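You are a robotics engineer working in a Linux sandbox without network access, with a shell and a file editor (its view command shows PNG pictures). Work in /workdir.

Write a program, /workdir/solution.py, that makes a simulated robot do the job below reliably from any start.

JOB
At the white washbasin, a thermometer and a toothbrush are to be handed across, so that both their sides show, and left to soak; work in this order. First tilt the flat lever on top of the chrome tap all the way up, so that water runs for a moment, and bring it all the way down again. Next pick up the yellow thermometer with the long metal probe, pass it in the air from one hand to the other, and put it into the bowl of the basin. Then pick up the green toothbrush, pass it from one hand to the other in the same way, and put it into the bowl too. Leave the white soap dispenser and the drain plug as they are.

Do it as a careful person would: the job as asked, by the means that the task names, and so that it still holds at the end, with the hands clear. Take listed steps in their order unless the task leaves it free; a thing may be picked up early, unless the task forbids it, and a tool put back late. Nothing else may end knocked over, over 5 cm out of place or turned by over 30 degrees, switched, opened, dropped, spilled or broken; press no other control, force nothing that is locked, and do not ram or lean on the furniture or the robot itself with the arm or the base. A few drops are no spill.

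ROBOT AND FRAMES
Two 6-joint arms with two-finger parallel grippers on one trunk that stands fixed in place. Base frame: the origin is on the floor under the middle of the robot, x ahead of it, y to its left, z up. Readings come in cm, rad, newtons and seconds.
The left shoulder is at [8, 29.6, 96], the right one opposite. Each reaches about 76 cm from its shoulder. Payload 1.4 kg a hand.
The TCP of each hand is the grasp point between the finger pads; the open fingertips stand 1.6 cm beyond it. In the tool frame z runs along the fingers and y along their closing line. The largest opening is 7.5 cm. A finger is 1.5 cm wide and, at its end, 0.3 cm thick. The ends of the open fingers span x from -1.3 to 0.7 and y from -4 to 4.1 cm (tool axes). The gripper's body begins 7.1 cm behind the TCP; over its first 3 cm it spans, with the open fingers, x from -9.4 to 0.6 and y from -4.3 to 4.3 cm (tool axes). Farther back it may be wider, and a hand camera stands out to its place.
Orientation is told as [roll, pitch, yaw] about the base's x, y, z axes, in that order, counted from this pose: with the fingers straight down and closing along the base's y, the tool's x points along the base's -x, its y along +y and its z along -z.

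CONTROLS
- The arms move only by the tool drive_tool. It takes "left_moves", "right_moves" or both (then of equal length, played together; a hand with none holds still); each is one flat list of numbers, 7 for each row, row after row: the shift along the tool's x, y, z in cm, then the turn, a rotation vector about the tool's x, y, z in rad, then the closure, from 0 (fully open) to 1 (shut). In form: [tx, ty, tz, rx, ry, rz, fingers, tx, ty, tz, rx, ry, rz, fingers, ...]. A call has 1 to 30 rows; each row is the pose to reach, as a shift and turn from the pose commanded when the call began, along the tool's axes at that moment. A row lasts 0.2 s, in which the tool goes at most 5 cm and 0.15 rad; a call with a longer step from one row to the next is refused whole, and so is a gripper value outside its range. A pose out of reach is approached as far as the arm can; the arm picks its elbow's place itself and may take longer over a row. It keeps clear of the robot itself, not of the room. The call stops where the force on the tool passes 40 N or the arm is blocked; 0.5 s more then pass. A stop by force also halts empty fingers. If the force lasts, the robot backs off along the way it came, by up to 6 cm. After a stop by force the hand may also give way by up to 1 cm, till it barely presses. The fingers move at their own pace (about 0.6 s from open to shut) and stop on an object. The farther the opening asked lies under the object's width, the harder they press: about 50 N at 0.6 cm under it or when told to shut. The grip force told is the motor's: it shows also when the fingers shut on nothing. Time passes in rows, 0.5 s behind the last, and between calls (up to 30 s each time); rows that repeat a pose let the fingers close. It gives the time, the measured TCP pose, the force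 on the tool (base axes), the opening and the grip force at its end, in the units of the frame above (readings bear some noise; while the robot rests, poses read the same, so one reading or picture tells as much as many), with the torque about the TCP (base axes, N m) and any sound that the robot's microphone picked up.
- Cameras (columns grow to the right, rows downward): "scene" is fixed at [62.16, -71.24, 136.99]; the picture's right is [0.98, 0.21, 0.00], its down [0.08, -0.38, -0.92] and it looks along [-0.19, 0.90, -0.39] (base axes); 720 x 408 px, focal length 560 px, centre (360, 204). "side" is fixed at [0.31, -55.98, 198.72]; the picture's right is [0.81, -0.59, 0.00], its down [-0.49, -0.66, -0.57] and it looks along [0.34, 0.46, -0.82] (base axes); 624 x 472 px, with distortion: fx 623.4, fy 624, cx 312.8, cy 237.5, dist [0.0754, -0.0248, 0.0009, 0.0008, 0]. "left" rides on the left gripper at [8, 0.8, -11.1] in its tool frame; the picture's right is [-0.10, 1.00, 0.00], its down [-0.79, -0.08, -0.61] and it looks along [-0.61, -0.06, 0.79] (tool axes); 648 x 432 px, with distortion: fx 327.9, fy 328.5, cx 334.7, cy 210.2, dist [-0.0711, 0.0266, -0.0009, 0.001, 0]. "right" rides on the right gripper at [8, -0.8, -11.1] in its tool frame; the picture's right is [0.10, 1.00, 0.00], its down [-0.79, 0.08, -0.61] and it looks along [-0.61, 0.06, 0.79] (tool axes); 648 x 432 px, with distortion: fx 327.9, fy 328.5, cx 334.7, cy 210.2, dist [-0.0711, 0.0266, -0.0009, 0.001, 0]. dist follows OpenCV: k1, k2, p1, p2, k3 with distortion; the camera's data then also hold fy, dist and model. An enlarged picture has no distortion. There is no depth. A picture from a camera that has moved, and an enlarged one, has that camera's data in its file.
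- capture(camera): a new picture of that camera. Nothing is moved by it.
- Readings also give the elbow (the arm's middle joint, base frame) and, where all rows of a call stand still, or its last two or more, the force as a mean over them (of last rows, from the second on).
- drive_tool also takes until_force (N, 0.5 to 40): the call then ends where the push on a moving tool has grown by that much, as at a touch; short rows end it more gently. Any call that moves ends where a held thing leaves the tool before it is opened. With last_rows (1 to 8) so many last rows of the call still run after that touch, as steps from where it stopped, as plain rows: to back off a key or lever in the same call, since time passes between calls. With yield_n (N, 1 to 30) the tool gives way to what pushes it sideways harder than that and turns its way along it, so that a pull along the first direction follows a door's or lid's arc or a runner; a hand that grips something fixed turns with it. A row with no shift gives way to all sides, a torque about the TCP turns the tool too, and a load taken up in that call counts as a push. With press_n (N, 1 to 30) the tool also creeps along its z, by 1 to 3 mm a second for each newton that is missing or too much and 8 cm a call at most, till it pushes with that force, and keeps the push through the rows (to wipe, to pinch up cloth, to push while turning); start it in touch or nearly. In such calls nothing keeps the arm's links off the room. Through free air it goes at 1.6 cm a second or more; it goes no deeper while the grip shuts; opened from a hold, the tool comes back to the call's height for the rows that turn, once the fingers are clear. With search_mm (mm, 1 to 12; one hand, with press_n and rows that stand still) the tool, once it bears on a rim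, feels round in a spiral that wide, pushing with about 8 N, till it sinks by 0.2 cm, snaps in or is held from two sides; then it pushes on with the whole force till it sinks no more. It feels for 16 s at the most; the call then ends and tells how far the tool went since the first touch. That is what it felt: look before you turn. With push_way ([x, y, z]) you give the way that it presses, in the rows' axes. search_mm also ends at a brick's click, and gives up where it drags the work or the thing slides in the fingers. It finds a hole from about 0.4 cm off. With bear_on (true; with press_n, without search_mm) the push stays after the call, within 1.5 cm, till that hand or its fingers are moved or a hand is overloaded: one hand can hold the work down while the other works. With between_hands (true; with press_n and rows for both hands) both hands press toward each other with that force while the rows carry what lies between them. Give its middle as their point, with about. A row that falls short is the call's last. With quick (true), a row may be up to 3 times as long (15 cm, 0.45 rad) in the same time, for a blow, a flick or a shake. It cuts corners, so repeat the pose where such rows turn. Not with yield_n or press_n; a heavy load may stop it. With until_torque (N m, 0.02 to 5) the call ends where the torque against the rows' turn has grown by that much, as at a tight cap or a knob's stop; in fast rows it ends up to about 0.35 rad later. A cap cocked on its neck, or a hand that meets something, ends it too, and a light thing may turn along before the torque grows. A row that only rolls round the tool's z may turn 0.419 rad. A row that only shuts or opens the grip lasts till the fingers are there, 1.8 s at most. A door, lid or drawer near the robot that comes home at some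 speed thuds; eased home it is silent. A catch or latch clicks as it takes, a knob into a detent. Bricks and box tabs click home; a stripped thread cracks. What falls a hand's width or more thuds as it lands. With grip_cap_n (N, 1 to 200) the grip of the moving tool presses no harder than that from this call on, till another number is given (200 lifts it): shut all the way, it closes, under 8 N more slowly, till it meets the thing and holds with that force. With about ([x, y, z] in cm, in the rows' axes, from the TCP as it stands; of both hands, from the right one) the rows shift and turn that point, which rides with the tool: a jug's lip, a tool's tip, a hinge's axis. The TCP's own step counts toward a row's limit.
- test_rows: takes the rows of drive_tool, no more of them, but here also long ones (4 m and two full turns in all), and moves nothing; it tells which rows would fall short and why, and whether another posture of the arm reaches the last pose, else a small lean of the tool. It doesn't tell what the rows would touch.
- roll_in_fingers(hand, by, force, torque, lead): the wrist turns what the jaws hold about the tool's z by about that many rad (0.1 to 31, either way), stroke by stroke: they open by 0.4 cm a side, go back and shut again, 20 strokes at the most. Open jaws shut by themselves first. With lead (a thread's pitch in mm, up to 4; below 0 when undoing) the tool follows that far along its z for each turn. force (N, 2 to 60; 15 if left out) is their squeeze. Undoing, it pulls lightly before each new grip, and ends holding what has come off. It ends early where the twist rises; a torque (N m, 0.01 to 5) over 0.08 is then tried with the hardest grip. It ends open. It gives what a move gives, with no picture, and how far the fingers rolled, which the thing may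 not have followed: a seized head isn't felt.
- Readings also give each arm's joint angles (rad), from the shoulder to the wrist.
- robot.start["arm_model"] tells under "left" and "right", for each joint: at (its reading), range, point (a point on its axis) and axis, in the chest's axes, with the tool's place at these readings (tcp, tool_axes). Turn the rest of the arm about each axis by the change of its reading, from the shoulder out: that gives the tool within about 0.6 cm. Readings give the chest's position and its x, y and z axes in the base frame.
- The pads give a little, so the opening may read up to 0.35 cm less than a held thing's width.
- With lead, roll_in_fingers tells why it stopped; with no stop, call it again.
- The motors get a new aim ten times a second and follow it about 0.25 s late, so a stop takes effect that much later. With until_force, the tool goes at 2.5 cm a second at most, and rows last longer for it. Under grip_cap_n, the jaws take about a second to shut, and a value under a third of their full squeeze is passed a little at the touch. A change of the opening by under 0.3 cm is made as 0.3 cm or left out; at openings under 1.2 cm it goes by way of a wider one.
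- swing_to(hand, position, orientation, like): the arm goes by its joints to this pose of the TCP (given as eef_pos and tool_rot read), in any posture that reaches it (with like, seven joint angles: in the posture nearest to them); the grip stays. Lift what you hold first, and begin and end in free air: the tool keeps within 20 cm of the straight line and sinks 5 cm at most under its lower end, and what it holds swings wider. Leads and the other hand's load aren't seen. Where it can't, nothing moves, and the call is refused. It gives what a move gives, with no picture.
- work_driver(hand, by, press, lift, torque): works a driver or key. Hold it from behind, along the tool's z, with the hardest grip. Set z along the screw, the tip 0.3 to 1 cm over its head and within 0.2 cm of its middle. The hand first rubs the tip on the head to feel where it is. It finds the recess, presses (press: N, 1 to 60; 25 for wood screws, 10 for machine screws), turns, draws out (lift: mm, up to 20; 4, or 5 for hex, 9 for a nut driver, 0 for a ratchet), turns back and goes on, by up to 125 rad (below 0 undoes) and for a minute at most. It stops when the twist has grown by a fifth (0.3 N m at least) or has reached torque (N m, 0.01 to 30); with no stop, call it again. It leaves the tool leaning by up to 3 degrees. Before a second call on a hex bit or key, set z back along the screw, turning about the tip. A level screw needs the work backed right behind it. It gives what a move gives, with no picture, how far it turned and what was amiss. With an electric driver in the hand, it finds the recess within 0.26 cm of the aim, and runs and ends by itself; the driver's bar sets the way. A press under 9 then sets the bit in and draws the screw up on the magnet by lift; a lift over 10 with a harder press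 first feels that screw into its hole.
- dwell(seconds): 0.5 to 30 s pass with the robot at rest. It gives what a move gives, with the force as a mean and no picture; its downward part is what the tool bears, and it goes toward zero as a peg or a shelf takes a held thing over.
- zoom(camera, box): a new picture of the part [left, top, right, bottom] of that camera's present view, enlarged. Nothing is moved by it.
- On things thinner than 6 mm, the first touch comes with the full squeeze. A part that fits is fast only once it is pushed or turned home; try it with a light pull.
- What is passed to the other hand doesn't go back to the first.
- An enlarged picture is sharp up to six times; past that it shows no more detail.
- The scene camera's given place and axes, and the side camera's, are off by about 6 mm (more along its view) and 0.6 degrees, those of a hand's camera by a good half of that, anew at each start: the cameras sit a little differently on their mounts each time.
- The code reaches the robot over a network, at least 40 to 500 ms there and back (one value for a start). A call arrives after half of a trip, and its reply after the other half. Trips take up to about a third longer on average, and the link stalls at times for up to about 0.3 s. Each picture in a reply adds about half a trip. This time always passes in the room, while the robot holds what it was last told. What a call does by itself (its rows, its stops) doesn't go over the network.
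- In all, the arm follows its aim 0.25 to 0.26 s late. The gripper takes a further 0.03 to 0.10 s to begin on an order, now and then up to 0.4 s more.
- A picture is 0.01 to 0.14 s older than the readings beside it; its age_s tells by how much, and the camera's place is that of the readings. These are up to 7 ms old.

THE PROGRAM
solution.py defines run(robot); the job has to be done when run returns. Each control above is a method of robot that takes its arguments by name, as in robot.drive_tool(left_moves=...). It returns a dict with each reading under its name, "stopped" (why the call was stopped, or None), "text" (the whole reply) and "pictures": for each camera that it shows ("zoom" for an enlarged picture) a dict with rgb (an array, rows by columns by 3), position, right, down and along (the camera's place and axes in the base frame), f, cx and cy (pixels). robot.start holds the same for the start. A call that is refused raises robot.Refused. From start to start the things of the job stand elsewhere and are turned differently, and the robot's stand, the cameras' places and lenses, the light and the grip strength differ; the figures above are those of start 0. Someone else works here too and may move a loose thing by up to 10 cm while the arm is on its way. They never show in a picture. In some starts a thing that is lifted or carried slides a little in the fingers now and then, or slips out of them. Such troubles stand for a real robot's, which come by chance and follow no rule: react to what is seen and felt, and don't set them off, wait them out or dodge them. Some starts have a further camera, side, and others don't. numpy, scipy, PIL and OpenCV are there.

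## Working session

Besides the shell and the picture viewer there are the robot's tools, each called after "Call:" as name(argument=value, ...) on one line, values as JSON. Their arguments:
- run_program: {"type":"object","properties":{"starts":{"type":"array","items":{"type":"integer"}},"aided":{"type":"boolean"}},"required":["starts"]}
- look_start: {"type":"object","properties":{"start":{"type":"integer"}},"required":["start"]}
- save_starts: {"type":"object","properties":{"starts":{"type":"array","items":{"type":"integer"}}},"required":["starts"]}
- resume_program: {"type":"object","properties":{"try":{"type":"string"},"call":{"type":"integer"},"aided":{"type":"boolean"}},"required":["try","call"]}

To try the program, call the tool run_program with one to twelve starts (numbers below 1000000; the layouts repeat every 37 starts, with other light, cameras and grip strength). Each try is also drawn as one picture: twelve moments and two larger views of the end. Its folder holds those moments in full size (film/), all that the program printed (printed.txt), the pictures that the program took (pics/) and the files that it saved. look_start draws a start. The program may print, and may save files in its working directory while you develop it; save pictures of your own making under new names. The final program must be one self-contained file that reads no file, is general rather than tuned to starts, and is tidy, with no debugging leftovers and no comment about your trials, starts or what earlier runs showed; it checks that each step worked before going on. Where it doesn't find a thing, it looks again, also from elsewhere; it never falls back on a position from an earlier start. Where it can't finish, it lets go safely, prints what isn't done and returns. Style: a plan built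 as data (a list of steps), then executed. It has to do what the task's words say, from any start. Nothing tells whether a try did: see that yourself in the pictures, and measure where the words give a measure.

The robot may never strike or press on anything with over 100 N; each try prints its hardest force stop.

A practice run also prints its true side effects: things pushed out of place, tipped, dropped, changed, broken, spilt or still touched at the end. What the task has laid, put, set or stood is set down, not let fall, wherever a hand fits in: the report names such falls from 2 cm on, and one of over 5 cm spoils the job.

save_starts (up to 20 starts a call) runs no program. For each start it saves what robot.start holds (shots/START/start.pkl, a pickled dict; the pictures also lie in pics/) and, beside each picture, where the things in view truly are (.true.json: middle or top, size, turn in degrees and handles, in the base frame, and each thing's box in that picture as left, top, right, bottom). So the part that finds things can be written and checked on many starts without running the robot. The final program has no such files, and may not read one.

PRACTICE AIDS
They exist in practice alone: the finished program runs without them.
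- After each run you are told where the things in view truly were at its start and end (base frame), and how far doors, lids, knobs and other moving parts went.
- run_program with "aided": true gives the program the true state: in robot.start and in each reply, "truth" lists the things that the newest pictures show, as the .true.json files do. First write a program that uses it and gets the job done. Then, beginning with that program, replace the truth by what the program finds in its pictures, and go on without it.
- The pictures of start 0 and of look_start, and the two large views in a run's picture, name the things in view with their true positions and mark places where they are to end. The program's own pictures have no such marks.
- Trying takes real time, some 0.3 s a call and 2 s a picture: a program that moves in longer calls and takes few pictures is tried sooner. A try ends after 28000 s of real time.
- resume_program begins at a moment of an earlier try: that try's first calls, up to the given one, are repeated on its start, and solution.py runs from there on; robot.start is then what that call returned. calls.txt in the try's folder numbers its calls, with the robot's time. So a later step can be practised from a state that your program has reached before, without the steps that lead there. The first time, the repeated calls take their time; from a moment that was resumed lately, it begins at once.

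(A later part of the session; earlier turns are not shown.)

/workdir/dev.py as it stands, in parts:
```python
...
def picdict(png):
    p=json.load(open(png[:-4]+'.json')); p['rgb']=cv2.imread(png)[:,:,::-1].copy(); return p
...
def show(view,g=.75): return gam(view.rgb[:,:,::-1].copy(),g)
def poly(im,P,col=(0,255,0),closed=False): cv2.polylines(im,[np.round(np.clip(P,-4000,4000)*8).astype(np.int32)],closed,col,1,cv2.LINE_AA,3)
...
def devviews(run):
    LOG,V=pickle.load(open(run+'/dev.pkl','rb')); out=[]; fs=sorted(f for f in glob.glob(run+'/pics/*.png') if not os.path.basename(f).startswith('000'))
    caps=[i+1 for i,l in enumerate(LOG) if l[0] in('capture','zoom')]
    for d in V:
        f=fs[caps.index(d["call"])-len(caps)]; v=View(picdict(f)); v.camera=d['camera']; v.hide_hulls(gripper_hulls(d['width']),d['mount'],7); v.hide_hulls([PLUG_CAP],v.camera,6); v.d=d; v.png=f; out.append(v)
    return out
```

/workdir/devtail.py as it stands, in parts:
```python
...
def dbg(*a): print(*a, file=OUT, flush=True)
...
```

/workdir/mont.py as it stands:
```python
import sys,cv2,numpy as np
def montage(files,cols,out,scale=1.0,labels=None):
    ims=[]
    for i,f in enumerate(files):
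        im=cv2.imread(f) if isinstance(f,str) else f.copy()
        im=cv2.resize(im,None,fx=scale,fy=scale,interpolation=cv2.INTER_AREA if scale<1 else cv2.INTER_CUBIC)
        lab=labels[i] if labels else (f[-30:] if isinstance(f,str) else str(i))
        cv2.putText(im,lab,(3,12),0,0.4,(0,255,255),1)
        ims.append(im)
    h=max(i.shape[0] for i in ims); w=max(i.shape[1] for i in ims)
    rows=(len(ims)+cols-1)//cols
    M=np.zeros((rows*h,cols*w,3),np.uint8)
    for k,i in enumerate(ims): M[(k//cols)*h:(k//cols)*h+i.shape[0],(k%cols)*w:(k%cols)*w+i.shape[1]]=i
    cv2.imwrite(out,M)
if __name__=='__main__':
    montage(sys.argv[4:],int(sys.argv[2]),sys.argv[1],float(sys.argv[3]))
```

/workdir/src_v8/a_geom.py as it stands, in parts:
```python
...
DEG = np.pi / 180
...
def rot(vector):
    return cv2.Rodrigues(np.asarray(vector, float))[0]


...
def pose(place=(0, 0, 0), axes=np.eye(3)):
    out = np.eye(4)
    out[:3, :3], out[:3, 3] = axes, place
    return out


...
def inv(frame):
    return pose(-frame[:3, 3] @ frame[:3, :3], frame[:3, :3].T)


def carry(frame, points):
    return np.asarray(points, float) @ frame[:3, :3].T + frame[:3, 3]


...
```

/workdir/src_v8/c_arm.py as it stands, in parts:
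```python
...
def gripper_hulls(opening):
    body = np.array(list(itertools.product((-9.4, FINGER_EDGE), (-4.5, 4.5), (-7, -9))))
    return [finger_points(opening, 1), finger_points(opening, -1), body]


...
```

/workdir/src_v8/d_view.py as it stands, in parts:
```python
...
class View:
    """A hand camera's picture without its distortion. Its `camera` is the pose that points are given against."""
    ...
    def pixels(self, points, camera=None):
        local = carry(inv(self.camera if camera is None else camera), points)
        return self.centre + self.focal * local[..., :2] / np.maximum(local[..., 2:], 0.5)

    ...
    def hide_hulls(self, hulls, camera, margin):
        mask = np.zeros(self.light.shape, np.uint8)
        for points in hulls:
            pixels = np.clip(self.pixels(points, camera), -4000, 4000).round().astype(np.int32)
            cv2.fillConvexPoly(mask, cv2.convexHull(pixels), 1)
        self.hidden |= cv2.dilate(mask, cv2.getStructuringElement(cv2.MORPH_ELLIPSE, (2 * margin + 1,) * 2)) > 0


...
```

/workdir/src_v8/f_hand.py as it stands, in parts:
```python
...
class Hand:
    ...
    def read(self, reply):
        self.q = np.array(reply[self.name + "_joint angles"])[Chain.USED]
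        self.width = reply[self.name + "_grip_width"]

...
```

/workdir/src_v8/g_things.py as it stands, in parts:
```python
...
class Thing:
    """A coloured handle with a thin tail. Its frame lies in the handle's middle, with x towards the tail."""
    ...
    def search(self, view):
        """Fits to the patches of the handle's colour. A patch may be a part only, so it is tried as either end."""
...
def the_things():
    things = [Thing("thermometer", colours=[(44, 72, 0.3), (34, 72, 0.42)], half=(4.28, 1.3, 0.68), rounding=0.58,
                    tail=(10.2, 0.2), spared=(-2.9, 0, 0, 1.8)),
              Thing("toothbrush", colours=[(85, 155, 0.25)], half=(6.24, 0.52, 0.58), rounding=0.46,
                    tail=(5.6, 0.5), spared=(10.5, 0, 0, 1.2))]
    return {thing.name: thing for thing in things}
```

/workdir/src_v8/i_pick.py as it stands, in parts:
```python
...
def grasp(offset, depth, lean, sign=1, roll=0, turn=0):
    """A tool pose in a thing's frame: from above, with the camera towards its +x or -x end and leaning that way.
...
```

```bash
cd /workdir; cp final_v1.py solution.py; sed -n '/STEP pick_up thermo/,/STEP pick_up tooth/p' runs/035_start300/dbg.txt | cut -c1-190; ls runs/035_start300/pics/*.png | xargs -n1 basename | tr '\n' ' '; cat runs/034_start300/pics/041_left.json
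```

```text
STEP pick_up thermometer call 21 t 61.5
  plan_pick 1.6s ('[2.5 0.2 1.4] x[ 0.84 -0.1  -0.53] z[-0.54 -0.16 -0.82]', np.float64(4.2))
  look 23 left 023 29 at [-0.49 16.56 92.89] step [ 0.08 -0.27 -0.14] [0.2 0.1 0.1]
    spot thermometer [ 0.8 10.9 86.4] 90 v5.9  err [-0.    0.12  0.09] yaw -0 tilt 2
    spot toothbrush [-4.7 12.4 86.3] 90 v5.8  err [-0.01  0.03 -0.31] yaw 0 tilt 0
    settle left [0.26, 0.42, 0.46] True
  look 27 left 023 28 at [ 0.13 15.12 89.88] step [-0.09  0.11  0.04] [-0.  -0.  -0.2]
    spot thermometer [ 0.7 10.8 86.3] 90 v7.4  err [-0.08 -0.03  0.06] yaw -0 tilt 2
    spot toothbrush [-4.9 12.2 86.3] 90 v7.0  err [-0.19 -0.19 -0.31] yaw 0 tilt 0
  close_in left True
  grip 30 left 1.9 -> 2.63 50.5 at [ 0.44 13.27 87.76] moved [-0.12  0.04 -0.07] F [0.3 0.6 3.5]
  take_up left True
  look 32 left 023 33 at [-1.74 13.57 90.55] step [ 0.06 -0.01  0.12] [0.2 0.1 0. ]
    fit hand 0.97 [-0.01  0.06  0.1 ] [11.  0. -1.] err [0.   0.   0.14] yaw -0 tilt 1
STEP pass_across thermometer call 32 t 80.5
  plan_pass 0.3s [-23.9   9.6  93. ] x[-0.97  0.17  0.19] z[-0.2  -0.97 -0.12]
  look 35 left 0467 36 at [-23.71   9.89  92.4 ] step [-0.21  0.01 -0.19] [-0.3 -0.2  0.4]
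    fit hand 0.93 [0.26 0.04 0.14] [-7.  0.  1.] err [0.01 0.28 0.43] yaw 0 tilt 97
  look 37 right 2467 37 at [-28.05   3.7   92.26] step [0.12 0.27 0.13] [0.4 1.3 0.2]
    fit offer 1.00 [-0.01 -0.2  -0.47] [ 0.  1. -1.] err [-0.43 -0.17  0.13] yaw 2 tilt 97
    settle right [0.08] True
  look 39 right  0 at [-25.09   4.32  91.45] step [0. 0. 0.] [0. 0. 0.]
    fit offer 0.87 [-0.06 -0.19 -0.21] [ 0. -0. -1.] err [-0.15  0.08  0.1 ] yaw 1 tilt 96
    settle right [0.16] True
  look 41 right  0 at [-21.67   5.56  91.32] step [0. 0. 0.] [0. 0. 0.]
    fit offer 0.91 [-0.24 -0.13  0.08] [ 1.  1. -1.] err [0.1  0.04 0.1 ] yaw 1 tilt 96
  grip 42 right 1.9 -> 2.65 51.4 at [-21.66   5.55  91.26] moved [ 0.01 -0.01 -0.07] F [-1.4  1.   2.3]
  grip 43 left 5.2 -> 5.09 0.0 at [-23.71   9.89  92.51] moved [0.1  0.04 0.04] F [-0.1  1.4  1.2]
  grip 45 right 0 -> 2.65 50.2 at [-21.7    5.6   91.07] moved [-0.04  0.04 -0.18] F [-2.1  1.9  1.3]
STEP lay_in_bowl thermometer call 45 t 115.1
  grip 47 left 7.5 -> 7.51 0.1 at [-8.97 35.09 96.03] moved [-0.03 -0.01  0.  ] F [ 0.8 -1.2 -0.2]
  look 48 right 0467 39 at [-21.83   5.29  91.02] step [-0.22 -0.08 -0.25] [ 0.2 -0.   0. ]
    fit hand 0.97 [-0.08  0.01  0.1 ] [ 6. -1.  0.] err [ 0.06 -0.09  0.08] yaw 0 tilt 96
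  plan_lay 3.3s [-25.   -5.1  76.6] x[ 0.    1.   -0.02] z[0.   0.02 1.  ]
  look 50 right 0 1 at [-25.36  -7.02  81.91] step [0. 0. 0.] [0. 0. 0.]
    fit hand 0.98 [-0.02 -0.01 -0.  ] [ 0.  0. -0.] err [0.48 0.29 0.1 ] yaw 0 tilt 173
    settle right [0.57, 0.41, 0.2] True
  grip 55 right 4.1 -> 4.12 0.0 at [-24.75  -7.22  78.51] moved [-0.04  0.02 -0.01] F [-4.8  1.   1.8]
  look 57 right 02 8 at [-25.02  -4.71  84.44] step [-0.01  0.01  0.01] [-0. -0. -0.]
    spot thermometer [-24.7  -5.2  77.1] 90 v8.6  err [ 0.52  0.02 -0.05] yaw -0 tilt 174
STEP pick_up toothbrush call 57 t 144.4
000_left.png 000_right.png 000_scene.png 000_side.png 003_right.png 007_right.png 025_right.png 028_left.png 031_left.png 034_left.png 038_left.png 045_left.png 049_left.png 052_right.png 054_right.png 057_right.png 066_right.png 069_right.png 077_right.png 082_left.png 087_left.png 093_left.png 096_left.png 098_right.png 101_right.png 103_right.png 111_right.png 115_right.png 119_right.png 122_right.png 128_right.png {"position": [45.67, 20.45, 93.59], "right": [0.6611, 0.7379, 0.1361], "down": [0.0326, -0.2094, 0.9773], "along": [0.7496, -0.6416, -0.1624], "f": 327.9, "cx": 334.7, "cy": 210.2, "fy": 328.5, "dist": [-0.0711, 0.0266, -0.0009, 0.001, 0], "model": "radial", "age_s": 0.031}
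```

```bash
cd /workdir; P=runs/034_start300/pics; Q=runs/035_start300/pics; python3 mont.py v/a.png 5 0.6 $P/031_left.png $P/035_left.png $P/041_left.png $P/044_left.png $P/049_right.png $Q/034_left.png $Q/038_left.png $Q/045_left.png $Q/049_left.png $Q/052_right.png; python3 - <<'E'
import json,numpy as np
np.set_printoptions(precision=2,suppress=True)
for f in ['034_start300/pics/035_left','034_start300/pics/041_left','034_start300/pics/044_left','034_start300/pics/046_left','034_start300/pics/049_right','034_start300/pics/053_right','035_start300/pics/038_left','035_start300/pics/045_left','035_start300/pics/049_left','035_start300/pics/052_right','035_start300/pics/057_right']:
    j=json.load(open('runs/'+f+'.json')); print(f,j['position'],j['along'])
E
```

```text
034_start300/pics/035_left [45.61, 22.73, 92.93] [0.7544, -0.6311, -0.1806]
034_start300/pics/041_left [45.67, 20.45, 93.59] [0.7496, -0.6416, -0.1624]
034_start300/pics/044_left [29.7, -4.61, 94.64] [0.9795, -0.145, -0.1394]
034_start300/pics/046_left [34.76, -10.6, 95.66] [0.9557, 0.2682, -0.1211]
034_start300/pics/049_right [25.28, -17.26, 97.97] [0.9474, 0.2762, -0.1616]
034_start300/pics/053_right [29.01, -11.51, 97.07] [0.9538, 0.2634, -0.1444]
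035_start300/pics/038_left [47.32, 23.08, 94.99] [0.6466, -0.6903, -0.3246]
035_start300/pics/045_left [47.08, 20.69, 95.83] [0.642, -0.691, -0.3323]
035_start300/pics/049_left [29.73, -2.14, 94.64] [0.9384, -0.3151, -0.1415]
035_start300/pics/052_right [32.15, -20.27, 93.9] [0.8879, 0.4387, -0.1384]
035_start300/pics/057_right [35.17, -14.23, 92.65] [0.8983, 0.4264, -0.1067]
```

View /workdir/v/a.png

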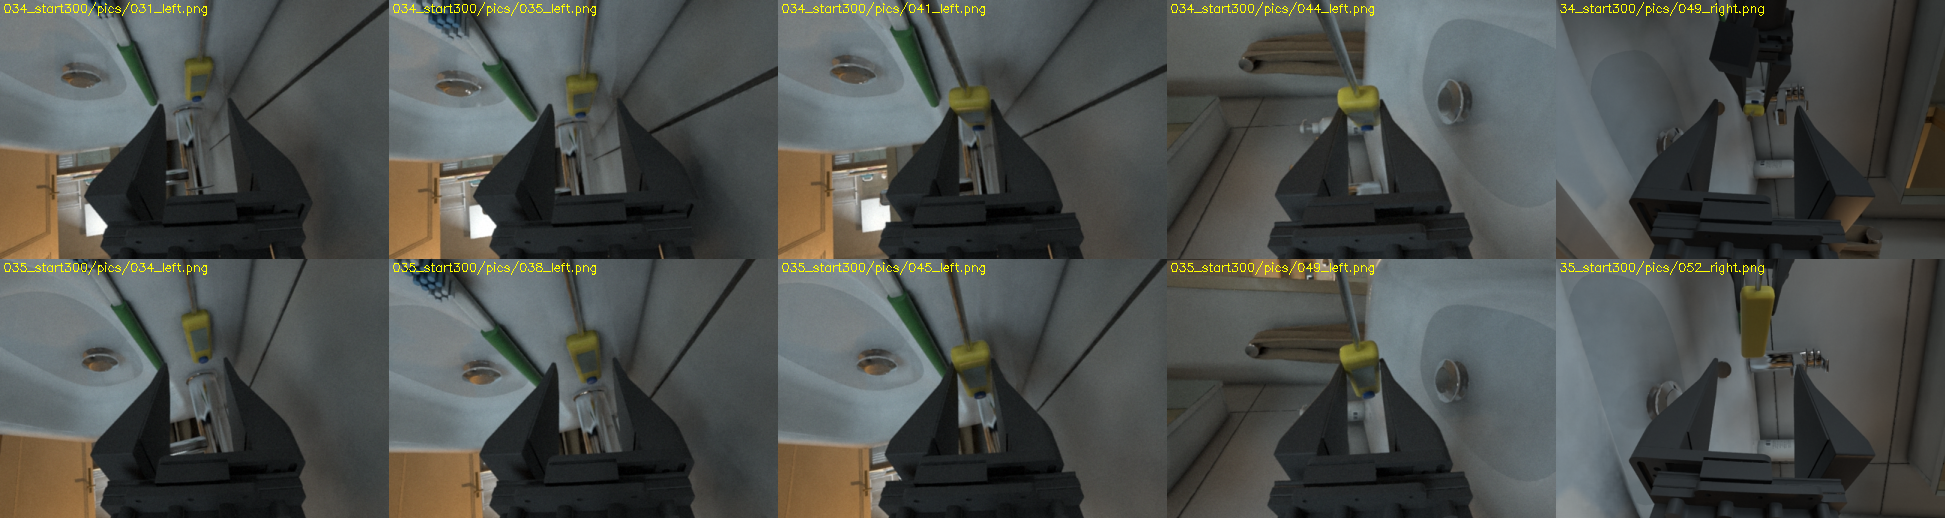

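```bash
cd /workdir; cat dev.py | head -60; cat t63.py | head -30; sed -n 1,70p src/d_view.py
```

```text
import glob,pickle,os,json,time
import numpy as np
np.set_printoptions(precision=2,suppress=True,linewidth=200)
for _f in sorted(glob.glob('/workdir/src/[a-y]_*.py')): exec(compile(open(_f).read(),_f,'exec'))
import lib
from lib import gam
from mont import montage
def picdict(png):
    p=json.load(open(png[:-4]+'.json')); p['rgb']=cv2.imread(png)[:,:,::-1].copy(); return p
def toolpose(r,h): return pose(r[h+'_eef_pos'],lib.rpy2R(r[h+'_tool_rot']))
def truebasin(s):
    F=lib.tapframe(s); return pose(F.o,F.R)
def show(view,g=.75): return gam(view.rgb[:,:,::-1].copy(),g)
def poly(im,P,col=(0,255,0),closed=False): cv2.polylines(im,[np.round(np.clip(P,-4000,4000)*8).astype(np.int32)],closed,col,1,cv2.LINE_AA,3)
def dot(im,p,col=(0,0,255),r=2): cv2.circle(im,tuple(int(x) for x in np.round(np.clip(p,-4000,4000)*8)),int(r*8),col,1,cv2.LINE_AA,3)
def devviews(run):
    LOG,V=pickle.load(open(run+'/dev.pkl','rb')); out=[]; fs=sorted(f for f in glob.glob(run+'/pics/*.png') if not os.path.basename(f).startswith('000'))
    caps=[i+1 for i,l in enumerate(LOG) if l[0] in('capture','zoom')]
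    for d in V:
        f=fs[caps.index(d["call"])-len(caps)]; v=View(picdict(f)); v.camera=d['camera']; v.hide_hulls(gripper_hulls(d['width']),d['mount'],7); v.hide_hulls([PLUG_CAP],v.camera,6); v.d=d; v.png=f; out.append(v)
    return out
"""t63 RUNS: replay spot on the views in which the thermometer lies; report wrong flat/edge verdicts"""
from dev import *
import sys
n=bad=0
for run in sys.argv[1:]:
    if not os.path.exists(run+'/dev.pkl'): continue
    th=the_things()['thermometer']; out=[]
    for v in devviews(run):
        d=v.d; T=d['truth']; t=T.get('bath thermometer')
        if d['things']['thermometer'][1] is not None or d['call']<3: continue
        v.hide_hulls([TAP_MIRROR],v.camera,3); th.pose=d['things']['thermometer'][0]
        r=th.spot(v); n+=r
        if r and th.on_edge: out.append(f"{d['call']}{d['hand'][0]} edge z{th.pose[2,3]:.0f} t{t and t['tilt']}")
        elif r and t and 50<t['tilt']<130: out.append(f"{d['call']}{d['hand'][0]} flat t{t['tilt']}")
    if out: print(run[5:],'; '.join(out),flush=True)
print(n,'spots')


# ---------------------------------------------------------------- pictures

class View:
    """A hand camera's picture without its distortion. Its `camera` is the pose that points are given against."""

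    def __init__(self, picture):
        self.focal = np.array([picture["f"], picture.get("fy", picture["f"])])
        self.centre = np.array([picture["cx"], picture["cy"]])
        matrix = np.r_[np.c_[np.diag(self.focal), self.centre], [Z]]
        distortion = np.array(picture.get("dist", np.zeros(5)))
        self.rgb = cv2.undistort(np.ascontiguousarray(picture["rgb"], np.uint8), matrix, distortion)
        self.light = np.log(self.rgb.mean(2, dtype=np.float32) + 8)
        self.camera = pose(picture["position"], axes_from(picture["along"], picture["right"]))
        self.hidden, self.patches = np.zeros(self.light.shape, bool), {}

    def tints(self):
        """Hue, saturation and value, with the picture's pale parts taken as white."""
        colours = blur(self.rgb.astype(np.float32), 1.0)
        plain = colours[~self.hidden]
        plain = plain[np.ptp(plain, axis=1) < 0.2 * plain.max(1)]
        colours /= np.median(plain, axis=0) if len(plain) > 1000 else colours.mean() + 1
        return cv2.split(cv2.cvtColor(colours, cv2.COLOR_RGB2HSV))

    def edges(self):
        """For each pixel, how plainly it lies on an edge, times the cosine and sine of twice that edge's angle."""
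        sharp = blur(self.light, 1.0) - blur(self.light, 4.0)
        slope = (cv2.Sobel(sharp, cv2.CV_32F, 1, 0) + 1j * cv2.Sobel(sharp, cv2.CV_32F, 0, 1)) / 8
        floor = max(0.006, 2 * np.median(np.abs(slope[~self.hidden])))
        return np.where(self.hidden, 0, slope ** 2 / (np.abs(slope) ** 2 + floor ** 2))

    def pixels(self, points, camera=None):
        local = carry(inv(self.camera if camera is None else camera), points)
        return self.centre + self.focal * local[..., :2] / np.maximum(local[..., 2:], 0.5)

    def rays(self, pixels):
        """Unit vectors in the camera's own axes."""
        flat = (np.asarray(pixels, float) - self.centre) / self.focal
        rays = np.concatenate([flat, np.ones_like(flat[..., :1])], -1)
        return rays / np.linalg.norm(rays, axis=-1, keepdims=True)

    def on_level(self, pixels, height):
        rays = self.rays(pixels) @ self.camera[:3, :3].T
        return self.camera[:3, 3] + rays * (height - self.camera[2, 3]) / np.minimum(rays[..., 2:], -0.02)

    def shows(self, pixels, border=3):
        size = np.array(self.light.shape[::-1])
        inside = ((pixels >= border) & (pixels < size - border)).all(-1)
        return inside & (sample(self.hidden, pixels, 0) == 0)

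    def hide_hulls(self, hulls, camera, margin):
        mask = np.zeros(self.light.shape, np.uint8)
        for points in hulls:
            pixels = np.clip(self.pixels(points, camera), -4000, 4000).round().astype(np.int32)
            cv2.fillConvexPoly(mask, cv2.convexHull(pixels), 1)
        self.hidden |= cv2.dilate(mask, cv2.getStructuringElement(cv2.MORPH_ELLIPSE, (2 * margin + 1,) * 2)) > 0


def sample(image, pixels, order=1):
    pixels = np.asarray(pixels, float)
    return ndimage.map_coordinates(image, [pixels[..., 1], pixels[..., 0]], order=order, mode="nearest")


def blur(image, sigma):
    return cv2.GaussianBlur(image, (0, 0), sigma)
```

```bash
cd /workdir; cat > t65.py <<'E'
"""t65: replay check_grip on the in-hand pictures of 034_start300"""
from dev import *
V=devviews('runs/035_start300'); mount=[v for v in V if v.d['call']==32][0].d['mount']
def inhand(png,width=2.63,mount=mount):
    v=View(picdict(png)); v.hide_hulls(gripper_hulls(width),mount,7); v.camera=mount; return v
def desc(g):
    a=g[:3,0]; return f"{g[:3,3].round(1)} lean {np.degrees(np.arctan2(-a[2]*np.sign(a[0]),abs(a[0]))):.0f} sign {np.sign(a[0]):.0f}"
if __name__=='__main__':
  th=the_things()['thermometer']
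  grip=inv(grasp(0.45*4.28,1.1,42,1,0,0)); grip[:3,3]+= [0,0,0.3]
  print('start',desc(grip)); ims=[]
  for n in ['041','044','046','059','072','088','089','091','092']:
    v=inhand(f'runs/034_start300/pics/{n}_left.png'); res=[]
    for swung, slid in ((0, 0), (0, -2), (0, 2), (-25, 0), (25, 0), (0, -4), (0, 4)):
        guess = pose(axes=rot(swung * DEG * Y)) @ grip @ pose(slid * X)
        fit = th.fit(guess, Thing.IN_HAND, [v])
        res.append(fit)
    print(n,'|'.join('-' if f is None else f'{f[1]:.2f} {desc(f[0])}' for f in res))
    f=next((f for f in res if f is not None and f[1]>0.6),None)
    if f: grip=f[0]
    im=show(v); 
    c=np.array([[x,y,z] for x in(-1,1) for y in(-1,1) for z in(-1,1)])*th.half
    P=v.pixels(carry(grip,c))
    for i in range(8):
        for j in range(i):
            if bin(i^j).count('1')==1: poly(im,P[[i,j]])
    poly(im,v.pixels(carry(grip,[[4.28,0,0],[14.4,0,0]])),(0,0,255))
    ims.append(im[:300,180:480])
  cv2.imwrite('v/a.png',np.vstack([np.hstack(ims[:4]),np.hstack(ims[4:8])]))
E
python3 t65.py
```

```text
start [-1.4  0.   2.7] lean 42 sign 1
041 0.85 [-0.9 -0.   2.3] lean 42 sign 1|0.75 [-1.  -0.   2.4] lean 40 sign 1|0.84 [-0.8 -0.   2.1] lean 42 sign 1|-|0.99 [1.3 0.1 0.8] lean 68 sign 1|0.61 [-1.2 -0.   2.4] lean 37 sign 1|-
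044 -|-|-|-|0.68 [ 2.2 -0.1 -2.6] lean 77 sign 1|-|-
046 0.76 [ 2.2 -0.2 -3.2] lean 81 sign 1|0.77 [ 2.2 -0.2 -2.9] lean 80 sign 1|0.75 [ 2.3 -0.2 -3.4] lean 82 sign 1|-|-|0.84 [ 1.7 -0.  -0.1] lean 71 sign 1|0.75 [ 2.3 -0.2 -3.6] lean 83 sign 1
059 0.72 [ 2.2 -0.3 -3.6] lean 84 sign 1|0.72 [ 2.2 -0.3 -3.4] lean 82 sign 1|0.72 [ 2.2 -0.3 -3.8] lean 85 sign 1|-|-|0.74 [1.5 0.  0.3] lean 71 sign 1|0.72 [ 2.3 -0.3 -4. ] lean 86 sign 1
072 0.75 [ 2.1 -0.3 -3.4] lean 84 sign 1|0.75 [ 2.1 -0.3 -3.2] lean 83 sign 1|0.73 [ 2.1 -0.3 -3.6] lean 86 sign 1|-|0.47 [ 0.7 -0.3 -3.5] lean -72 sign -1|0.86 [ 1.5 -0.   0.2] lean 71 sign 1|-
088 0.74 [ 2.  -0.3 -3.2] lean 85 sign 1|0.74 [ 1.9 -0.3 -3. ] lean 85 sign 1|0.73 [ 2.  -0.3 -3.4] lean 87 sign 1|-|0.46 [ 0.7 -0.3 -3.4] lean -71 sign -1|0.92 [1.6 0.1 0.2] lean 71 sign 1|0.73 [ 2.  -0.3 -3.6] lean 88 sign 1
089 0.74 [ 1.9 -0.3 -3.1] lean 87 sign 1|0.74 [ 1.9 -0.3 -2.8] lean 84 sign 1|0.73 [ 1.9 -0.3 -3.3] lean 88 sign 1|-|0.51 [ 0.5 -0.3 -3.3] lean -68 sign -1|0.92 [1.6 0.1 0.2] lean 71 sign 1|0.73 [ 1.9 -0.3 -3.5] lean 89 sign 1
091 0.73 [ 1.8 -0.4 -3.2] lean 88 sign 1|0.73 [ 1.8 -0.4 -3. ] lean 86 sign 1|0.73 [ 1.9 -0.4 -3.4] lean 89 sign 1|0.73 [ 1.6 -0.1  0.1] lean 71 sign 1|0.50 [ 0.4 -0.4 -3.3] lean -67 sign -1|0.87 [1.5 0.  0.3] lean 71 sign 1|0.72 [ 1.8 -0.4 -3.6] lean -89 sign -1
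092 0.72 [ 1.8 -0.4 -3.2] lean 88 sign 1|0.73 [ 1.8 -0.4 -3. ] lean 87 sign 1|0.72 [ 1.8 -0.4 -3.4] lean -90 sign -1|0.74 [ 2.  -0.3 -2. ] lean 77 sign 1|0.51 [ 0.4 -0.4 -3.2] lean -67 sign -1|0.88 [1.6 0.1 0.3] lean 71 sign 1|0.71 [ 1.8 -0.4 -3.5] lean -89 sign -1
```

View /workdir/v/a.png

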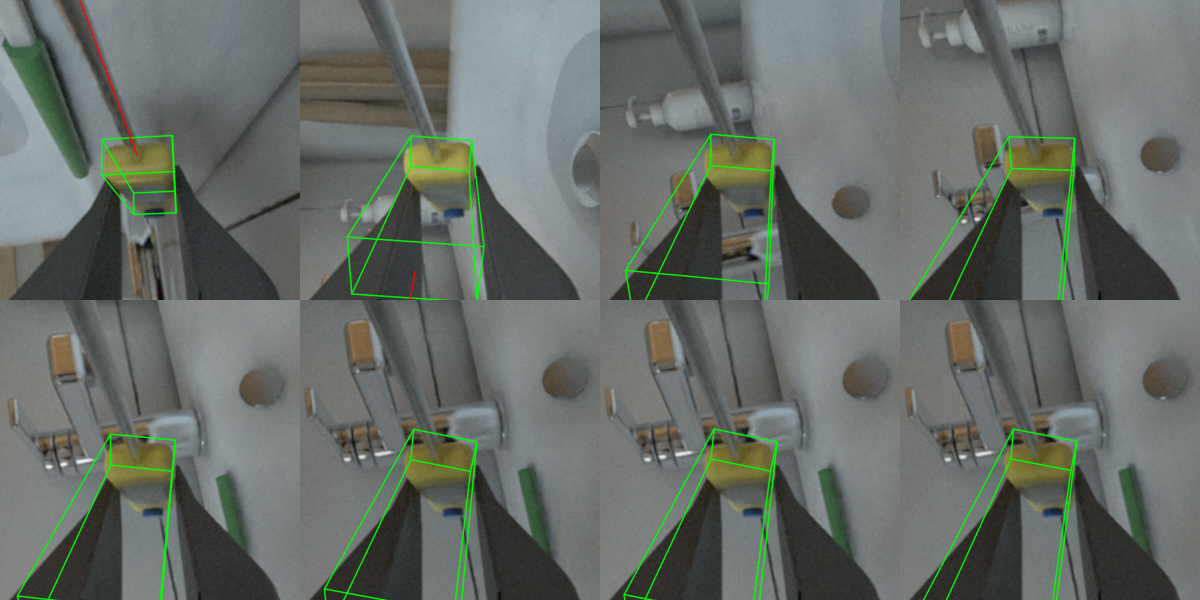

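```bash
cd /workdir; ls runs | tr '\n' ' '; sed -n '/STEP pick_up thermo/,/STEP lay_in_bowl thermo/p' runs/035_start311/dbg.txt | cut -c1-170 | head -22; sed -n 24,80p runs/034_start311/calls.txt | awk '{printf "%s:%s:%s ", $1,$2,substr($4,1,1)}'; ls runs/035_start311/pics/*.png | xargs -n1 basename | tr '\n' ' '; cat > t66.py <<'E'
from dev import *
import sys
ims=[]
for f in sys.argv[1:]:
    v=View(picdict(f)); im=cv2.resize(show(v)[90:290,220:440],None,fx=1.8,fy=1.8); cv2.putText(im,f[5:].replace('/pics',''),(2,12),0,.45,(0,255,255)); ims.append(im)
while len(ims)%4: ims.append(ims[0]*0)
cv2.imwrite('v/a.png',np.vstack([np.hstack(ims[i:i+4]) for i in range(0,len(ims),4)]))
E
P=runs/034_start311/pics; python3 t66.py $P/043_left.png $P/061_left.png $P/085_left.png $(ls runs/035_start311/pics/04*_left.png)
```

```text
003_start0 004_start0 005_start1 005_start12 005_start18 005_start23 005_start30 005_start5 006_start1 006_start12 007_start12 007_start5 008_start1 008_start8 009_start4 009_start7 010_start16 010_start24 010_start6 011_start37 011_start39 011_start40 011_start46 011_start47 011_start48 011_start49 011_start55 011_start56 011_start60 011_start64 011_start72 012_start101 012_start16 012_start50 012_start51 012_start52 012_start56 012_start61 012_start64 012_start93 012_start98 013_start0 013_start1 013_start12 013_start4 013_start5 013_start56 013_start6 013_start64 013_start7 013_start8 014_start128 014_start131 014_start132 014_start133 014_start136 014_start137 014_start139 014_start140 014_start142 014_start143 014_start144 014_start145 015_start132 015_start139 015_start142 016_start101 016_start132 016_start136 016_start139 016_start142 017_start145 017_start147 017_start150 017_start153 017_start156 017_start159 017_start162 017_start165 017_start168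 017_start171 017_start174 017_start177 018_start184 018_start186 018_start188 018_start190 018_start192 018_start194 018_start196 018_start198 018_start200 018_start202 018_start204 018_start206 019_start208 019_start210 019_start212 019_start214 019_start216 019_start218 019_start220 019_start64 020_start222 020_start223 020_start224 020_start225 020_start226 020_start227 020_start228 020_start229 020_start230 020_start231 020_start232 020_start233 021_start240 021_start241 021_start242 021_start243 021_start244 021_start245 021_start246 021_start247 021_start248 021_start249 021_start250 021_start251 022_start245 023_start252 023_start253 023_start254 023_start255 023_start256 023_start257 023_start258 023_start259 023_start260 023_start261 023_start262 023_start263 024_start264 024_start265 024_start273 024_start278 025_start265 025_start266 025_start271 025_start278 026_start214 026_start230 026_start233 026_start280 026_start281 026_start282 026_start283 026_start284 027_start214 027_start216 027_start230 027_start280 027_start281 027_start64 028_start214 029_start281 030_start280 031_start230 032_start214 033_start265 033_start266 033_start278 034_start300 034_start301 034_start302 034_start303 034_start304 034_start305 034_start306 034_start307 034_start308 034_start309 034_start310 034_start311 035_start300 035_start311 STEP pick_up thermometer call 20 t 62.1
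  plan_pick 1.3s ('[-2.5 -0.2  1.5] x[-0.84  0.13 -0.53] z[ 0.54  0.2  -0.81]', np.float64(3.8))
  look 22 left 0235 43 at [-1.02 26.82 92.57] step [ 0.09 -0.37 -0.11] [-0.4 -0.3  0.6]
    spot thermometer [ 1.6 21.1 86.3] -80 v4.1  err [ 0.1  -0.15 -0.02] yaw -0 tilt 1
    settle left [0.15, 0.01] True
  look 25 left 0235 44 at [ 0.18 25.13 90.43] step [ 0.01  0.07 -0.1 ] [ 0.  -0.3  0.1]
    spot thermometer [ 1.5 21.1 86.4] -81 v5.5  err [-0.04 -0.23 -0.02] yaw -1 tilt 1
  close_in left True
  grip 28 left 1.9 -> 2.58 53.9 at [ 0.64 23.17 87.95] moved [-0.08 -0.12  0.07] F [-1.2  3.3  4.3]
  take_up left True
  look 30 left 0235 43 at [-0.44 24.35 90.91] step [0.06 0.03 0.1 ] [-0.1 -0.   0. ]
    fit hand 0.99 [-0.16 -0.04 -0.02] [-4. -0.  0.] err [-0.1  -0.03  0.08] yaw 0 tilt 10
STEP pass_across thermometer call 30 t 79.7
  plan_pass 0.3s [-20.4   9.6  92.9] x[-0.97  0.16  0.17] z[-0.18 -0.98 -0.11]
  look 33 left 0467 37 at [-21.03   9.63  91.98] step [0.54 0.38 0.24] [ 0.8 -1.  -0.4]
    fit hand 1.00 [-0.19 -0.03  0.09] [ 4. -1.  0.] err [0.03 0.58 0.44] yaw 0 tilt 93
  look 35 right 2467 37 at [-25.43   2.92  91.61] step [-0.28 -0.13  0.2 ] [ 0.7 -0.1  0.6]
    fit offer 1.00 [ 0.25  0.39 -0.86] [-0. -1. -1.] err [-0.22 -0.1   0.24] yaw 1 tilt 92
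    settle right [0.2] True
  look 37 right  0 at [-22.94   3.51  91.21] step [0. 0. 0.] [0. 0. 0.]
    fit offer 0.91 [ 0.1   0.4  -0.83] [-0.  0. -1.] err [-0.39 -0.08  0.27] yaw -0 tilt 92
    settle right [0.28, 0.32, 0.22] True
24:68.8:d 25:69.8:d 26:70.7:d 27:70.8:c 28:74.3:d 29:75.9:d 30:77.2:d 31:79.2:d 32:79.3:c 33:85.9:d 34:88.5:d 35:90.2:d 36:91.6:d 37:91.7:c 38:97.4:d 39:97.5:c 40:99.8:d 41:99.8:c 42:103.1:d 43:104.4:d 44:105.8:d 45:107.8:d 46:107.8:c 47:112.7:d 48:115.7:d 49:117.5:d 50:118.9:d 51:118.9:c 52:121.8:d 53:121.9:c 54:130.6:d 55:130.6:c 56:136.0:d 57:136.0:c 58:138.4:d 59:138.5:c 60:141.5:d 61:142.8:d 62:144.2:d 63:146.4:d 64:148.4:d 65:148.4:c 66:152.9:d 67:156.4:d 68:158.2:d 69:159.6:d 70:159.6:c 71:162.3:d 72:162.4:c 73:167.3:d 74:167.4:c 75:172.4:d 76:179.8:d 77:179.8:c 78:186.9:d 79:186.9:c 80:189.2:d 000_left.png 000_right.png 000_scene.png 000_side.png 003_right.png 006_right.png 022_right.png 025_left.png 028_left.png 030_left.png 034_left.png 040_left.png 044_left.png 047_right.png 049_right.png 054_right.png 063_right.png 066_right.png 072_right.png 077_left.png 079_left.png 085_left.png 088_left.png 090_right.png 095_right.png 098_right.png 106_right.png 110_right.png 115_right.png 
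```

View /workdir/v/a.png

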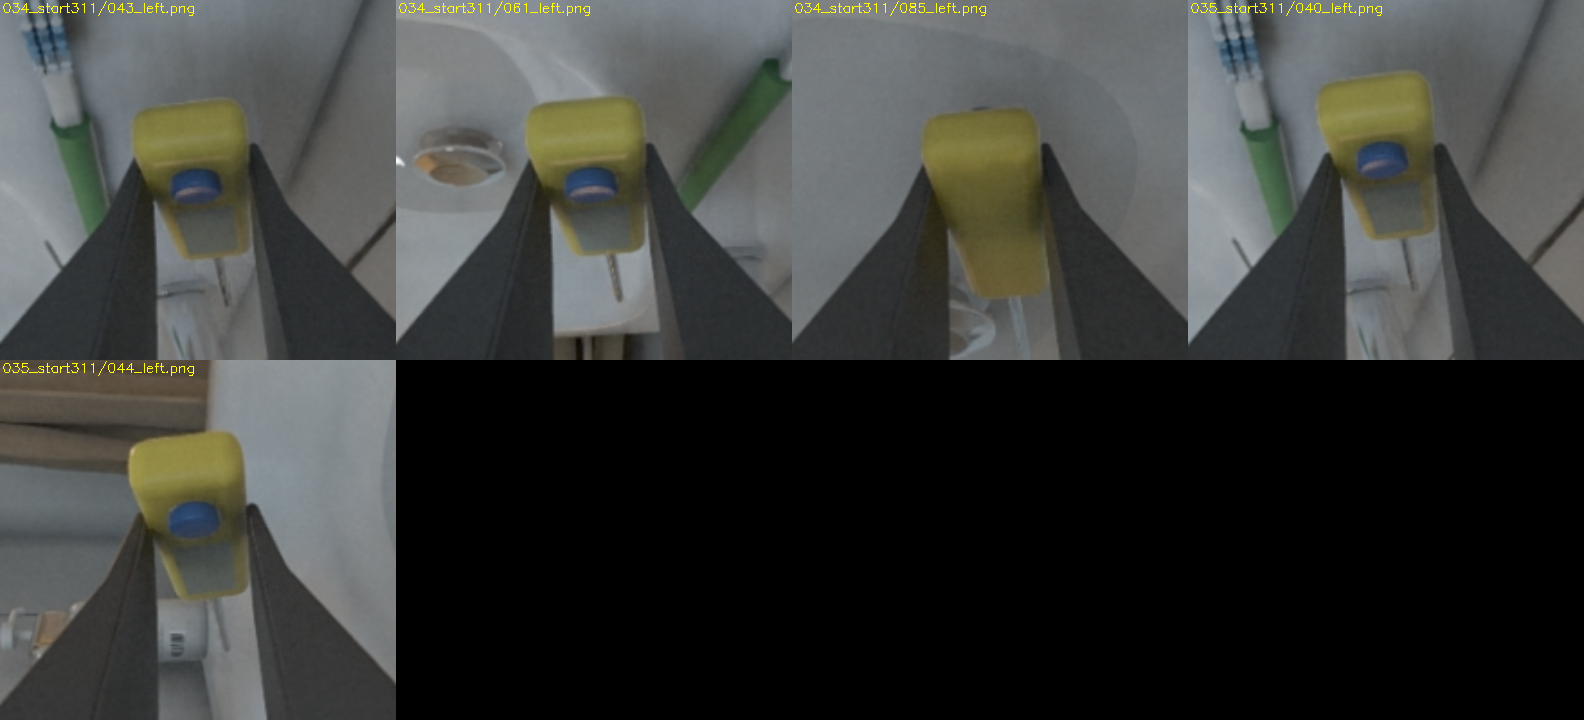

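```bash
cd /workdir; ls runs/*/dbg.txt | wc -l; ls runs/*/dev.pkl | wc -l; cat > t67.py <<'E'
"""t67: in-hand fits that needed more than the first guess"""
import glob,re
n=0
for f in sorted(glob.glob('runs/*/dbg.txt')):
    if f<'runs/014': continue
    L=open(f).read().split('\n'); i=0; step=''
    while i<len(L):
        if L[i].startswith('STEP'): step=L[i][5:30]
        if L[i].startswith('    fit hand'):
            j=i
            while L[j].startswith('    fit hand'): j+=1
            n+=1
            m=re.search(r'hand ([\d.]+) \[(.*?)\] \[(.*?)\]',L[j-1])
            big=m and (float(m[1])<0.75 or abs(float(m[3].split()[1]))>7 or abs(float(m[2].split()[0]))>1.2)
            if j-i>1 or big: print(f[5:-8],step,j-i,L[j-1][13:110])
            i=j
        else: i+=1
print(n)
E
python3 t67.py | tail -70
```

```text
163
163
014_start128 lay_in_bowl toothbrush ca 2 0.64 [1.97 0.01 0.18] [-2. -1. -0.] err [-0.09 -0.44  0.27] yaw -1 tilt 94
014_start133 lay_in_bowl thermometer c 1 0.73 [ 0.61 -0.09  0.21] [ 0.  5. -1.] err [-0.39 -0.48  0.32] yaw -4 tilt 88
014_start133 lay_in_bowl toothbrush ca 1 0.69 [-0.17  0.04  0.01] [ 9. -4. -0.] err [-0.61  0.15  0.34] yaw 4 tilt 88
014_start136 lay_in_bowl toothbrush ca 1 0.64 [ 0.1  -0.    0.12] [-2. -1. -0.] err [-0.44 -0.42  0.2 ] yaw 1 tilt 92
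014_start137 lay_in_bowl thermometer c 1 0.73 [ 0.57 -0.07  0.24] [-2.  5. -0.] err [-0.39 -0.42  0.15] yaw -3 tilt 90
014_start139 lay_in_bowl toothbrush ca 2 0.63 [ 2.14  0.02 -0.01] [ 1. -2.  0.] err [ 0.67 -0.97  0.03] yaw 0 tilt 89
014_start139 lay_in_bowl toothbrush ca 2 0.61 [ 2.04  0.03 -0.05] [ 2.  0. -1.] err [ 0.69  0.73 -0.28] yaw -2 tilt 176
014_start140 lay_in_bowl toothbrush ca 1 0.65 [-0.08 -0.04  0.03] [-5.  0. -0.] err [-0.49 -0.56  0.09] yaw 2 tilt 91
017_start147 pass_across toothbrush ca 1 0.73 [ 0.87 -0.14 -0.1 ] [ 1. -6.  1.] err [-0.15  0.56  0.57] yaw -7 tilt 167
017_start162 pass_across toothbrush ca 1 0.81 [ 1.18 -0.22 -0.43] [  4. -10.   2.] err [-0.92  0.8   0.35] yaw -13 tilt 100
017_start168 pass_across thermometer c 1 0.62 [ 0.04 -0.07 -0.02] [ 2. -0. -0.] err [-0.01 -0.31  0.22] yaw -1 tilt 89
017_start171 lay_in_bowl toothbrush ca 1 0.70 [-0.21  0.02  0.03] [-0. -2.  0.] err [-0.66  0.08  0.48] yaw 2 tilt 78
017_start177 lay_in_bowl toothbrush ca 1 0.61 [-0.05  0.02  0.21] [-1. -2. -0.] err [-0.3  -0.62 -0.1 ] yaw 2 tilt 91
018_start186 pass_across toothbrush ca 1 0.72 [ 0.4  -0.11  0.02] [ 1. -2.  1.] 
018_start194 pick_up thermometer call  1 0.62 [ 0.23  0.01 -0.04] [-9.  0. -0.] 
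018_start194 lay_in_bowl toothbrush ca 2 0.62 [ 1.98 -0.02  0.14] [-1. -2.  1.] 
018_start204 lay_in_bowl thermometer c 1 0.72 [ 0.12 -0.05  0.14] [-1.  2. -1.] 
018_start204 pass_across toothbrush ca 7 None
018_start204 lay_in_bowl toothbrush ca 1 0.67 [-0.22 -0.07  0.11] [-7. -1. -0.] 
019_start208 lay_in_bowl toothbrush ca 1 0.62 [-0.28 -0.01  0.06] [ 2. -1. -0.] err [-0.58 -0.12  0.47] yaw 1 tilt 87
019_start210 pass_across thermometer c 7 None
019_start210 lay_in_bowl toothbrush ca 1 0.67 [ 0.11 -0.01  0.13] [-3. -2.  0.] err [-0.26 -0.17  0.82] yaw -2 tilt 91
019_start216 pass_across toothbrush ca 1 0.76 [ 1.24 -0.19 -0.46] [  5. -12.   2.] err [-0.61  0.11  0.53] yaw -12 tilt 92
019_start218 lay_in_bowl toothbrush ca 1 0.66 [-0.07 -0.02  0.12] [ 1. -2. -1.] err [ 0.   -0.15  0.54] yaw 1 tilt 89
019_start220 pick_up thermometer call  4 0.99 [ 0.22  0.21 -0.77] [ -3. -14.   1.] err [-0.93 -0.04 -0.45] yaw 2 tilt 2
019_start220 pass_across thermometer c 7 None
020_start224 pick_up thermometer call  7 None
020_start226 lay_in_bowl thermometer c 1 0.87 [0.56 0.08 0.19] [-1. 12. -1.] err [ 0.45 -0.06 -0.14] yaw -2 tilt 89
020_start229 pick_up thermometer call  1 0.69 [-0.36 -0.01  0.13] [-1.  2.  0.] err [-0.02 -0.07 -0.35] yaw 0 tilt 5
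020_start231 pick_up thermometer call  1 0.66 [ 0.07 -0.03  0.1 ] [-13.  -2.  -3.] err [ 0.77 -0.05  0.65] yaw 5 tilt 2
020_start233 pick_up thermometer call  7 None
020_start233 pass_across thermometer c 1 0.88 [ 0.   -0.01 -0.21] [-6. -9. -0.] err [-0.02  0.43  0.4 ] yaw -0 tilt 90
021_start240 lay_in_bowl toothbrush ca 7 None
021_start241 pass_across toothbrush ca 7 None
021_start247 lay_in_bowl thermometer c 1 0.62 [-0.51  0.07  0.16] [-2. -7.  2.] 
021_start247 lay_in_bowl toothbrush ca 1 0.66 [ 0.35  0.03 -0.  ] [-0.  4.  0.] 
021_start249 pass_across thermometer c 7 None
021_start250 lay_in_bowl toothbrush ca 1 0.66 [ 0.32  0.05 -0.08] [1. 2. 0.] 
023_start253 lay_in_bowl toothbrush ca 1 0.72 [ 0.05 -0.   -0.02] [ 0.  2. -0.] 
023_start255 lay_in_bowl toothbrush ca 1 0.70 [-0.29 -0.02  0.03] [ 1. -1. -0.] 
023_start261 lay_in_bowl toothbrush ca 1 0.74 [ 0.25 -0.    0.03] [ 0.  2. -1.] 
023_start262 lay_in_bowl toothbrush ca 1 0.62 [0.13 0.04 0.06] [-2.  3. -0.] 
025_start271 pick_up toothbrush call 6 1 0.70 [-0.04 -0.17  0.01] [ 0. -0. -0.] err [-0.07  0.13  0.38] yaw 3 tilt 100
026_start284 lay_in_bowl thermometer c 1 0.74 [ 0.12 -0.02  0.19] [ 0. -1.  0.] err [-0.42 -0.08  0.29] yaw -3 tilt 89
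027_start230 lay_in_bowl thermometer c 1 0.72 [-0.06  0.1   0.04] [ 1. -6. -2.] err [0.41 0.04 0.16] yaw -12 tilt 92
030_start280 pass_across thermometer c 1 0.69 [0.07 0.04 0.08] [-1.  1. -1.] err [-0.08 -0.14  0.24] yaw 5 tilt 90
033_start266 lay_in_bowl toothbrush ca 1 0.71 [ 0.07  0.03 -0.05] [-10.   3.  -0.] err [ 0.37 -0.05  0.72] yaw 2 tilt 146
033_start278 pick_up thermometer call  7 None
033_start278 pass_across thermometer c 7 None
033_start278 pick_up toothbrush call 7 7 None
033_start278 pass_across toothbrush ca 7 None
035_start311 pass_across toothbrush ca 1 0.72 [ 0.6  -0.16 -0.26] [ 5. -5.  2.] err [-0.59  0.73  0.5 ] yaw -10 tilt 98
811
```

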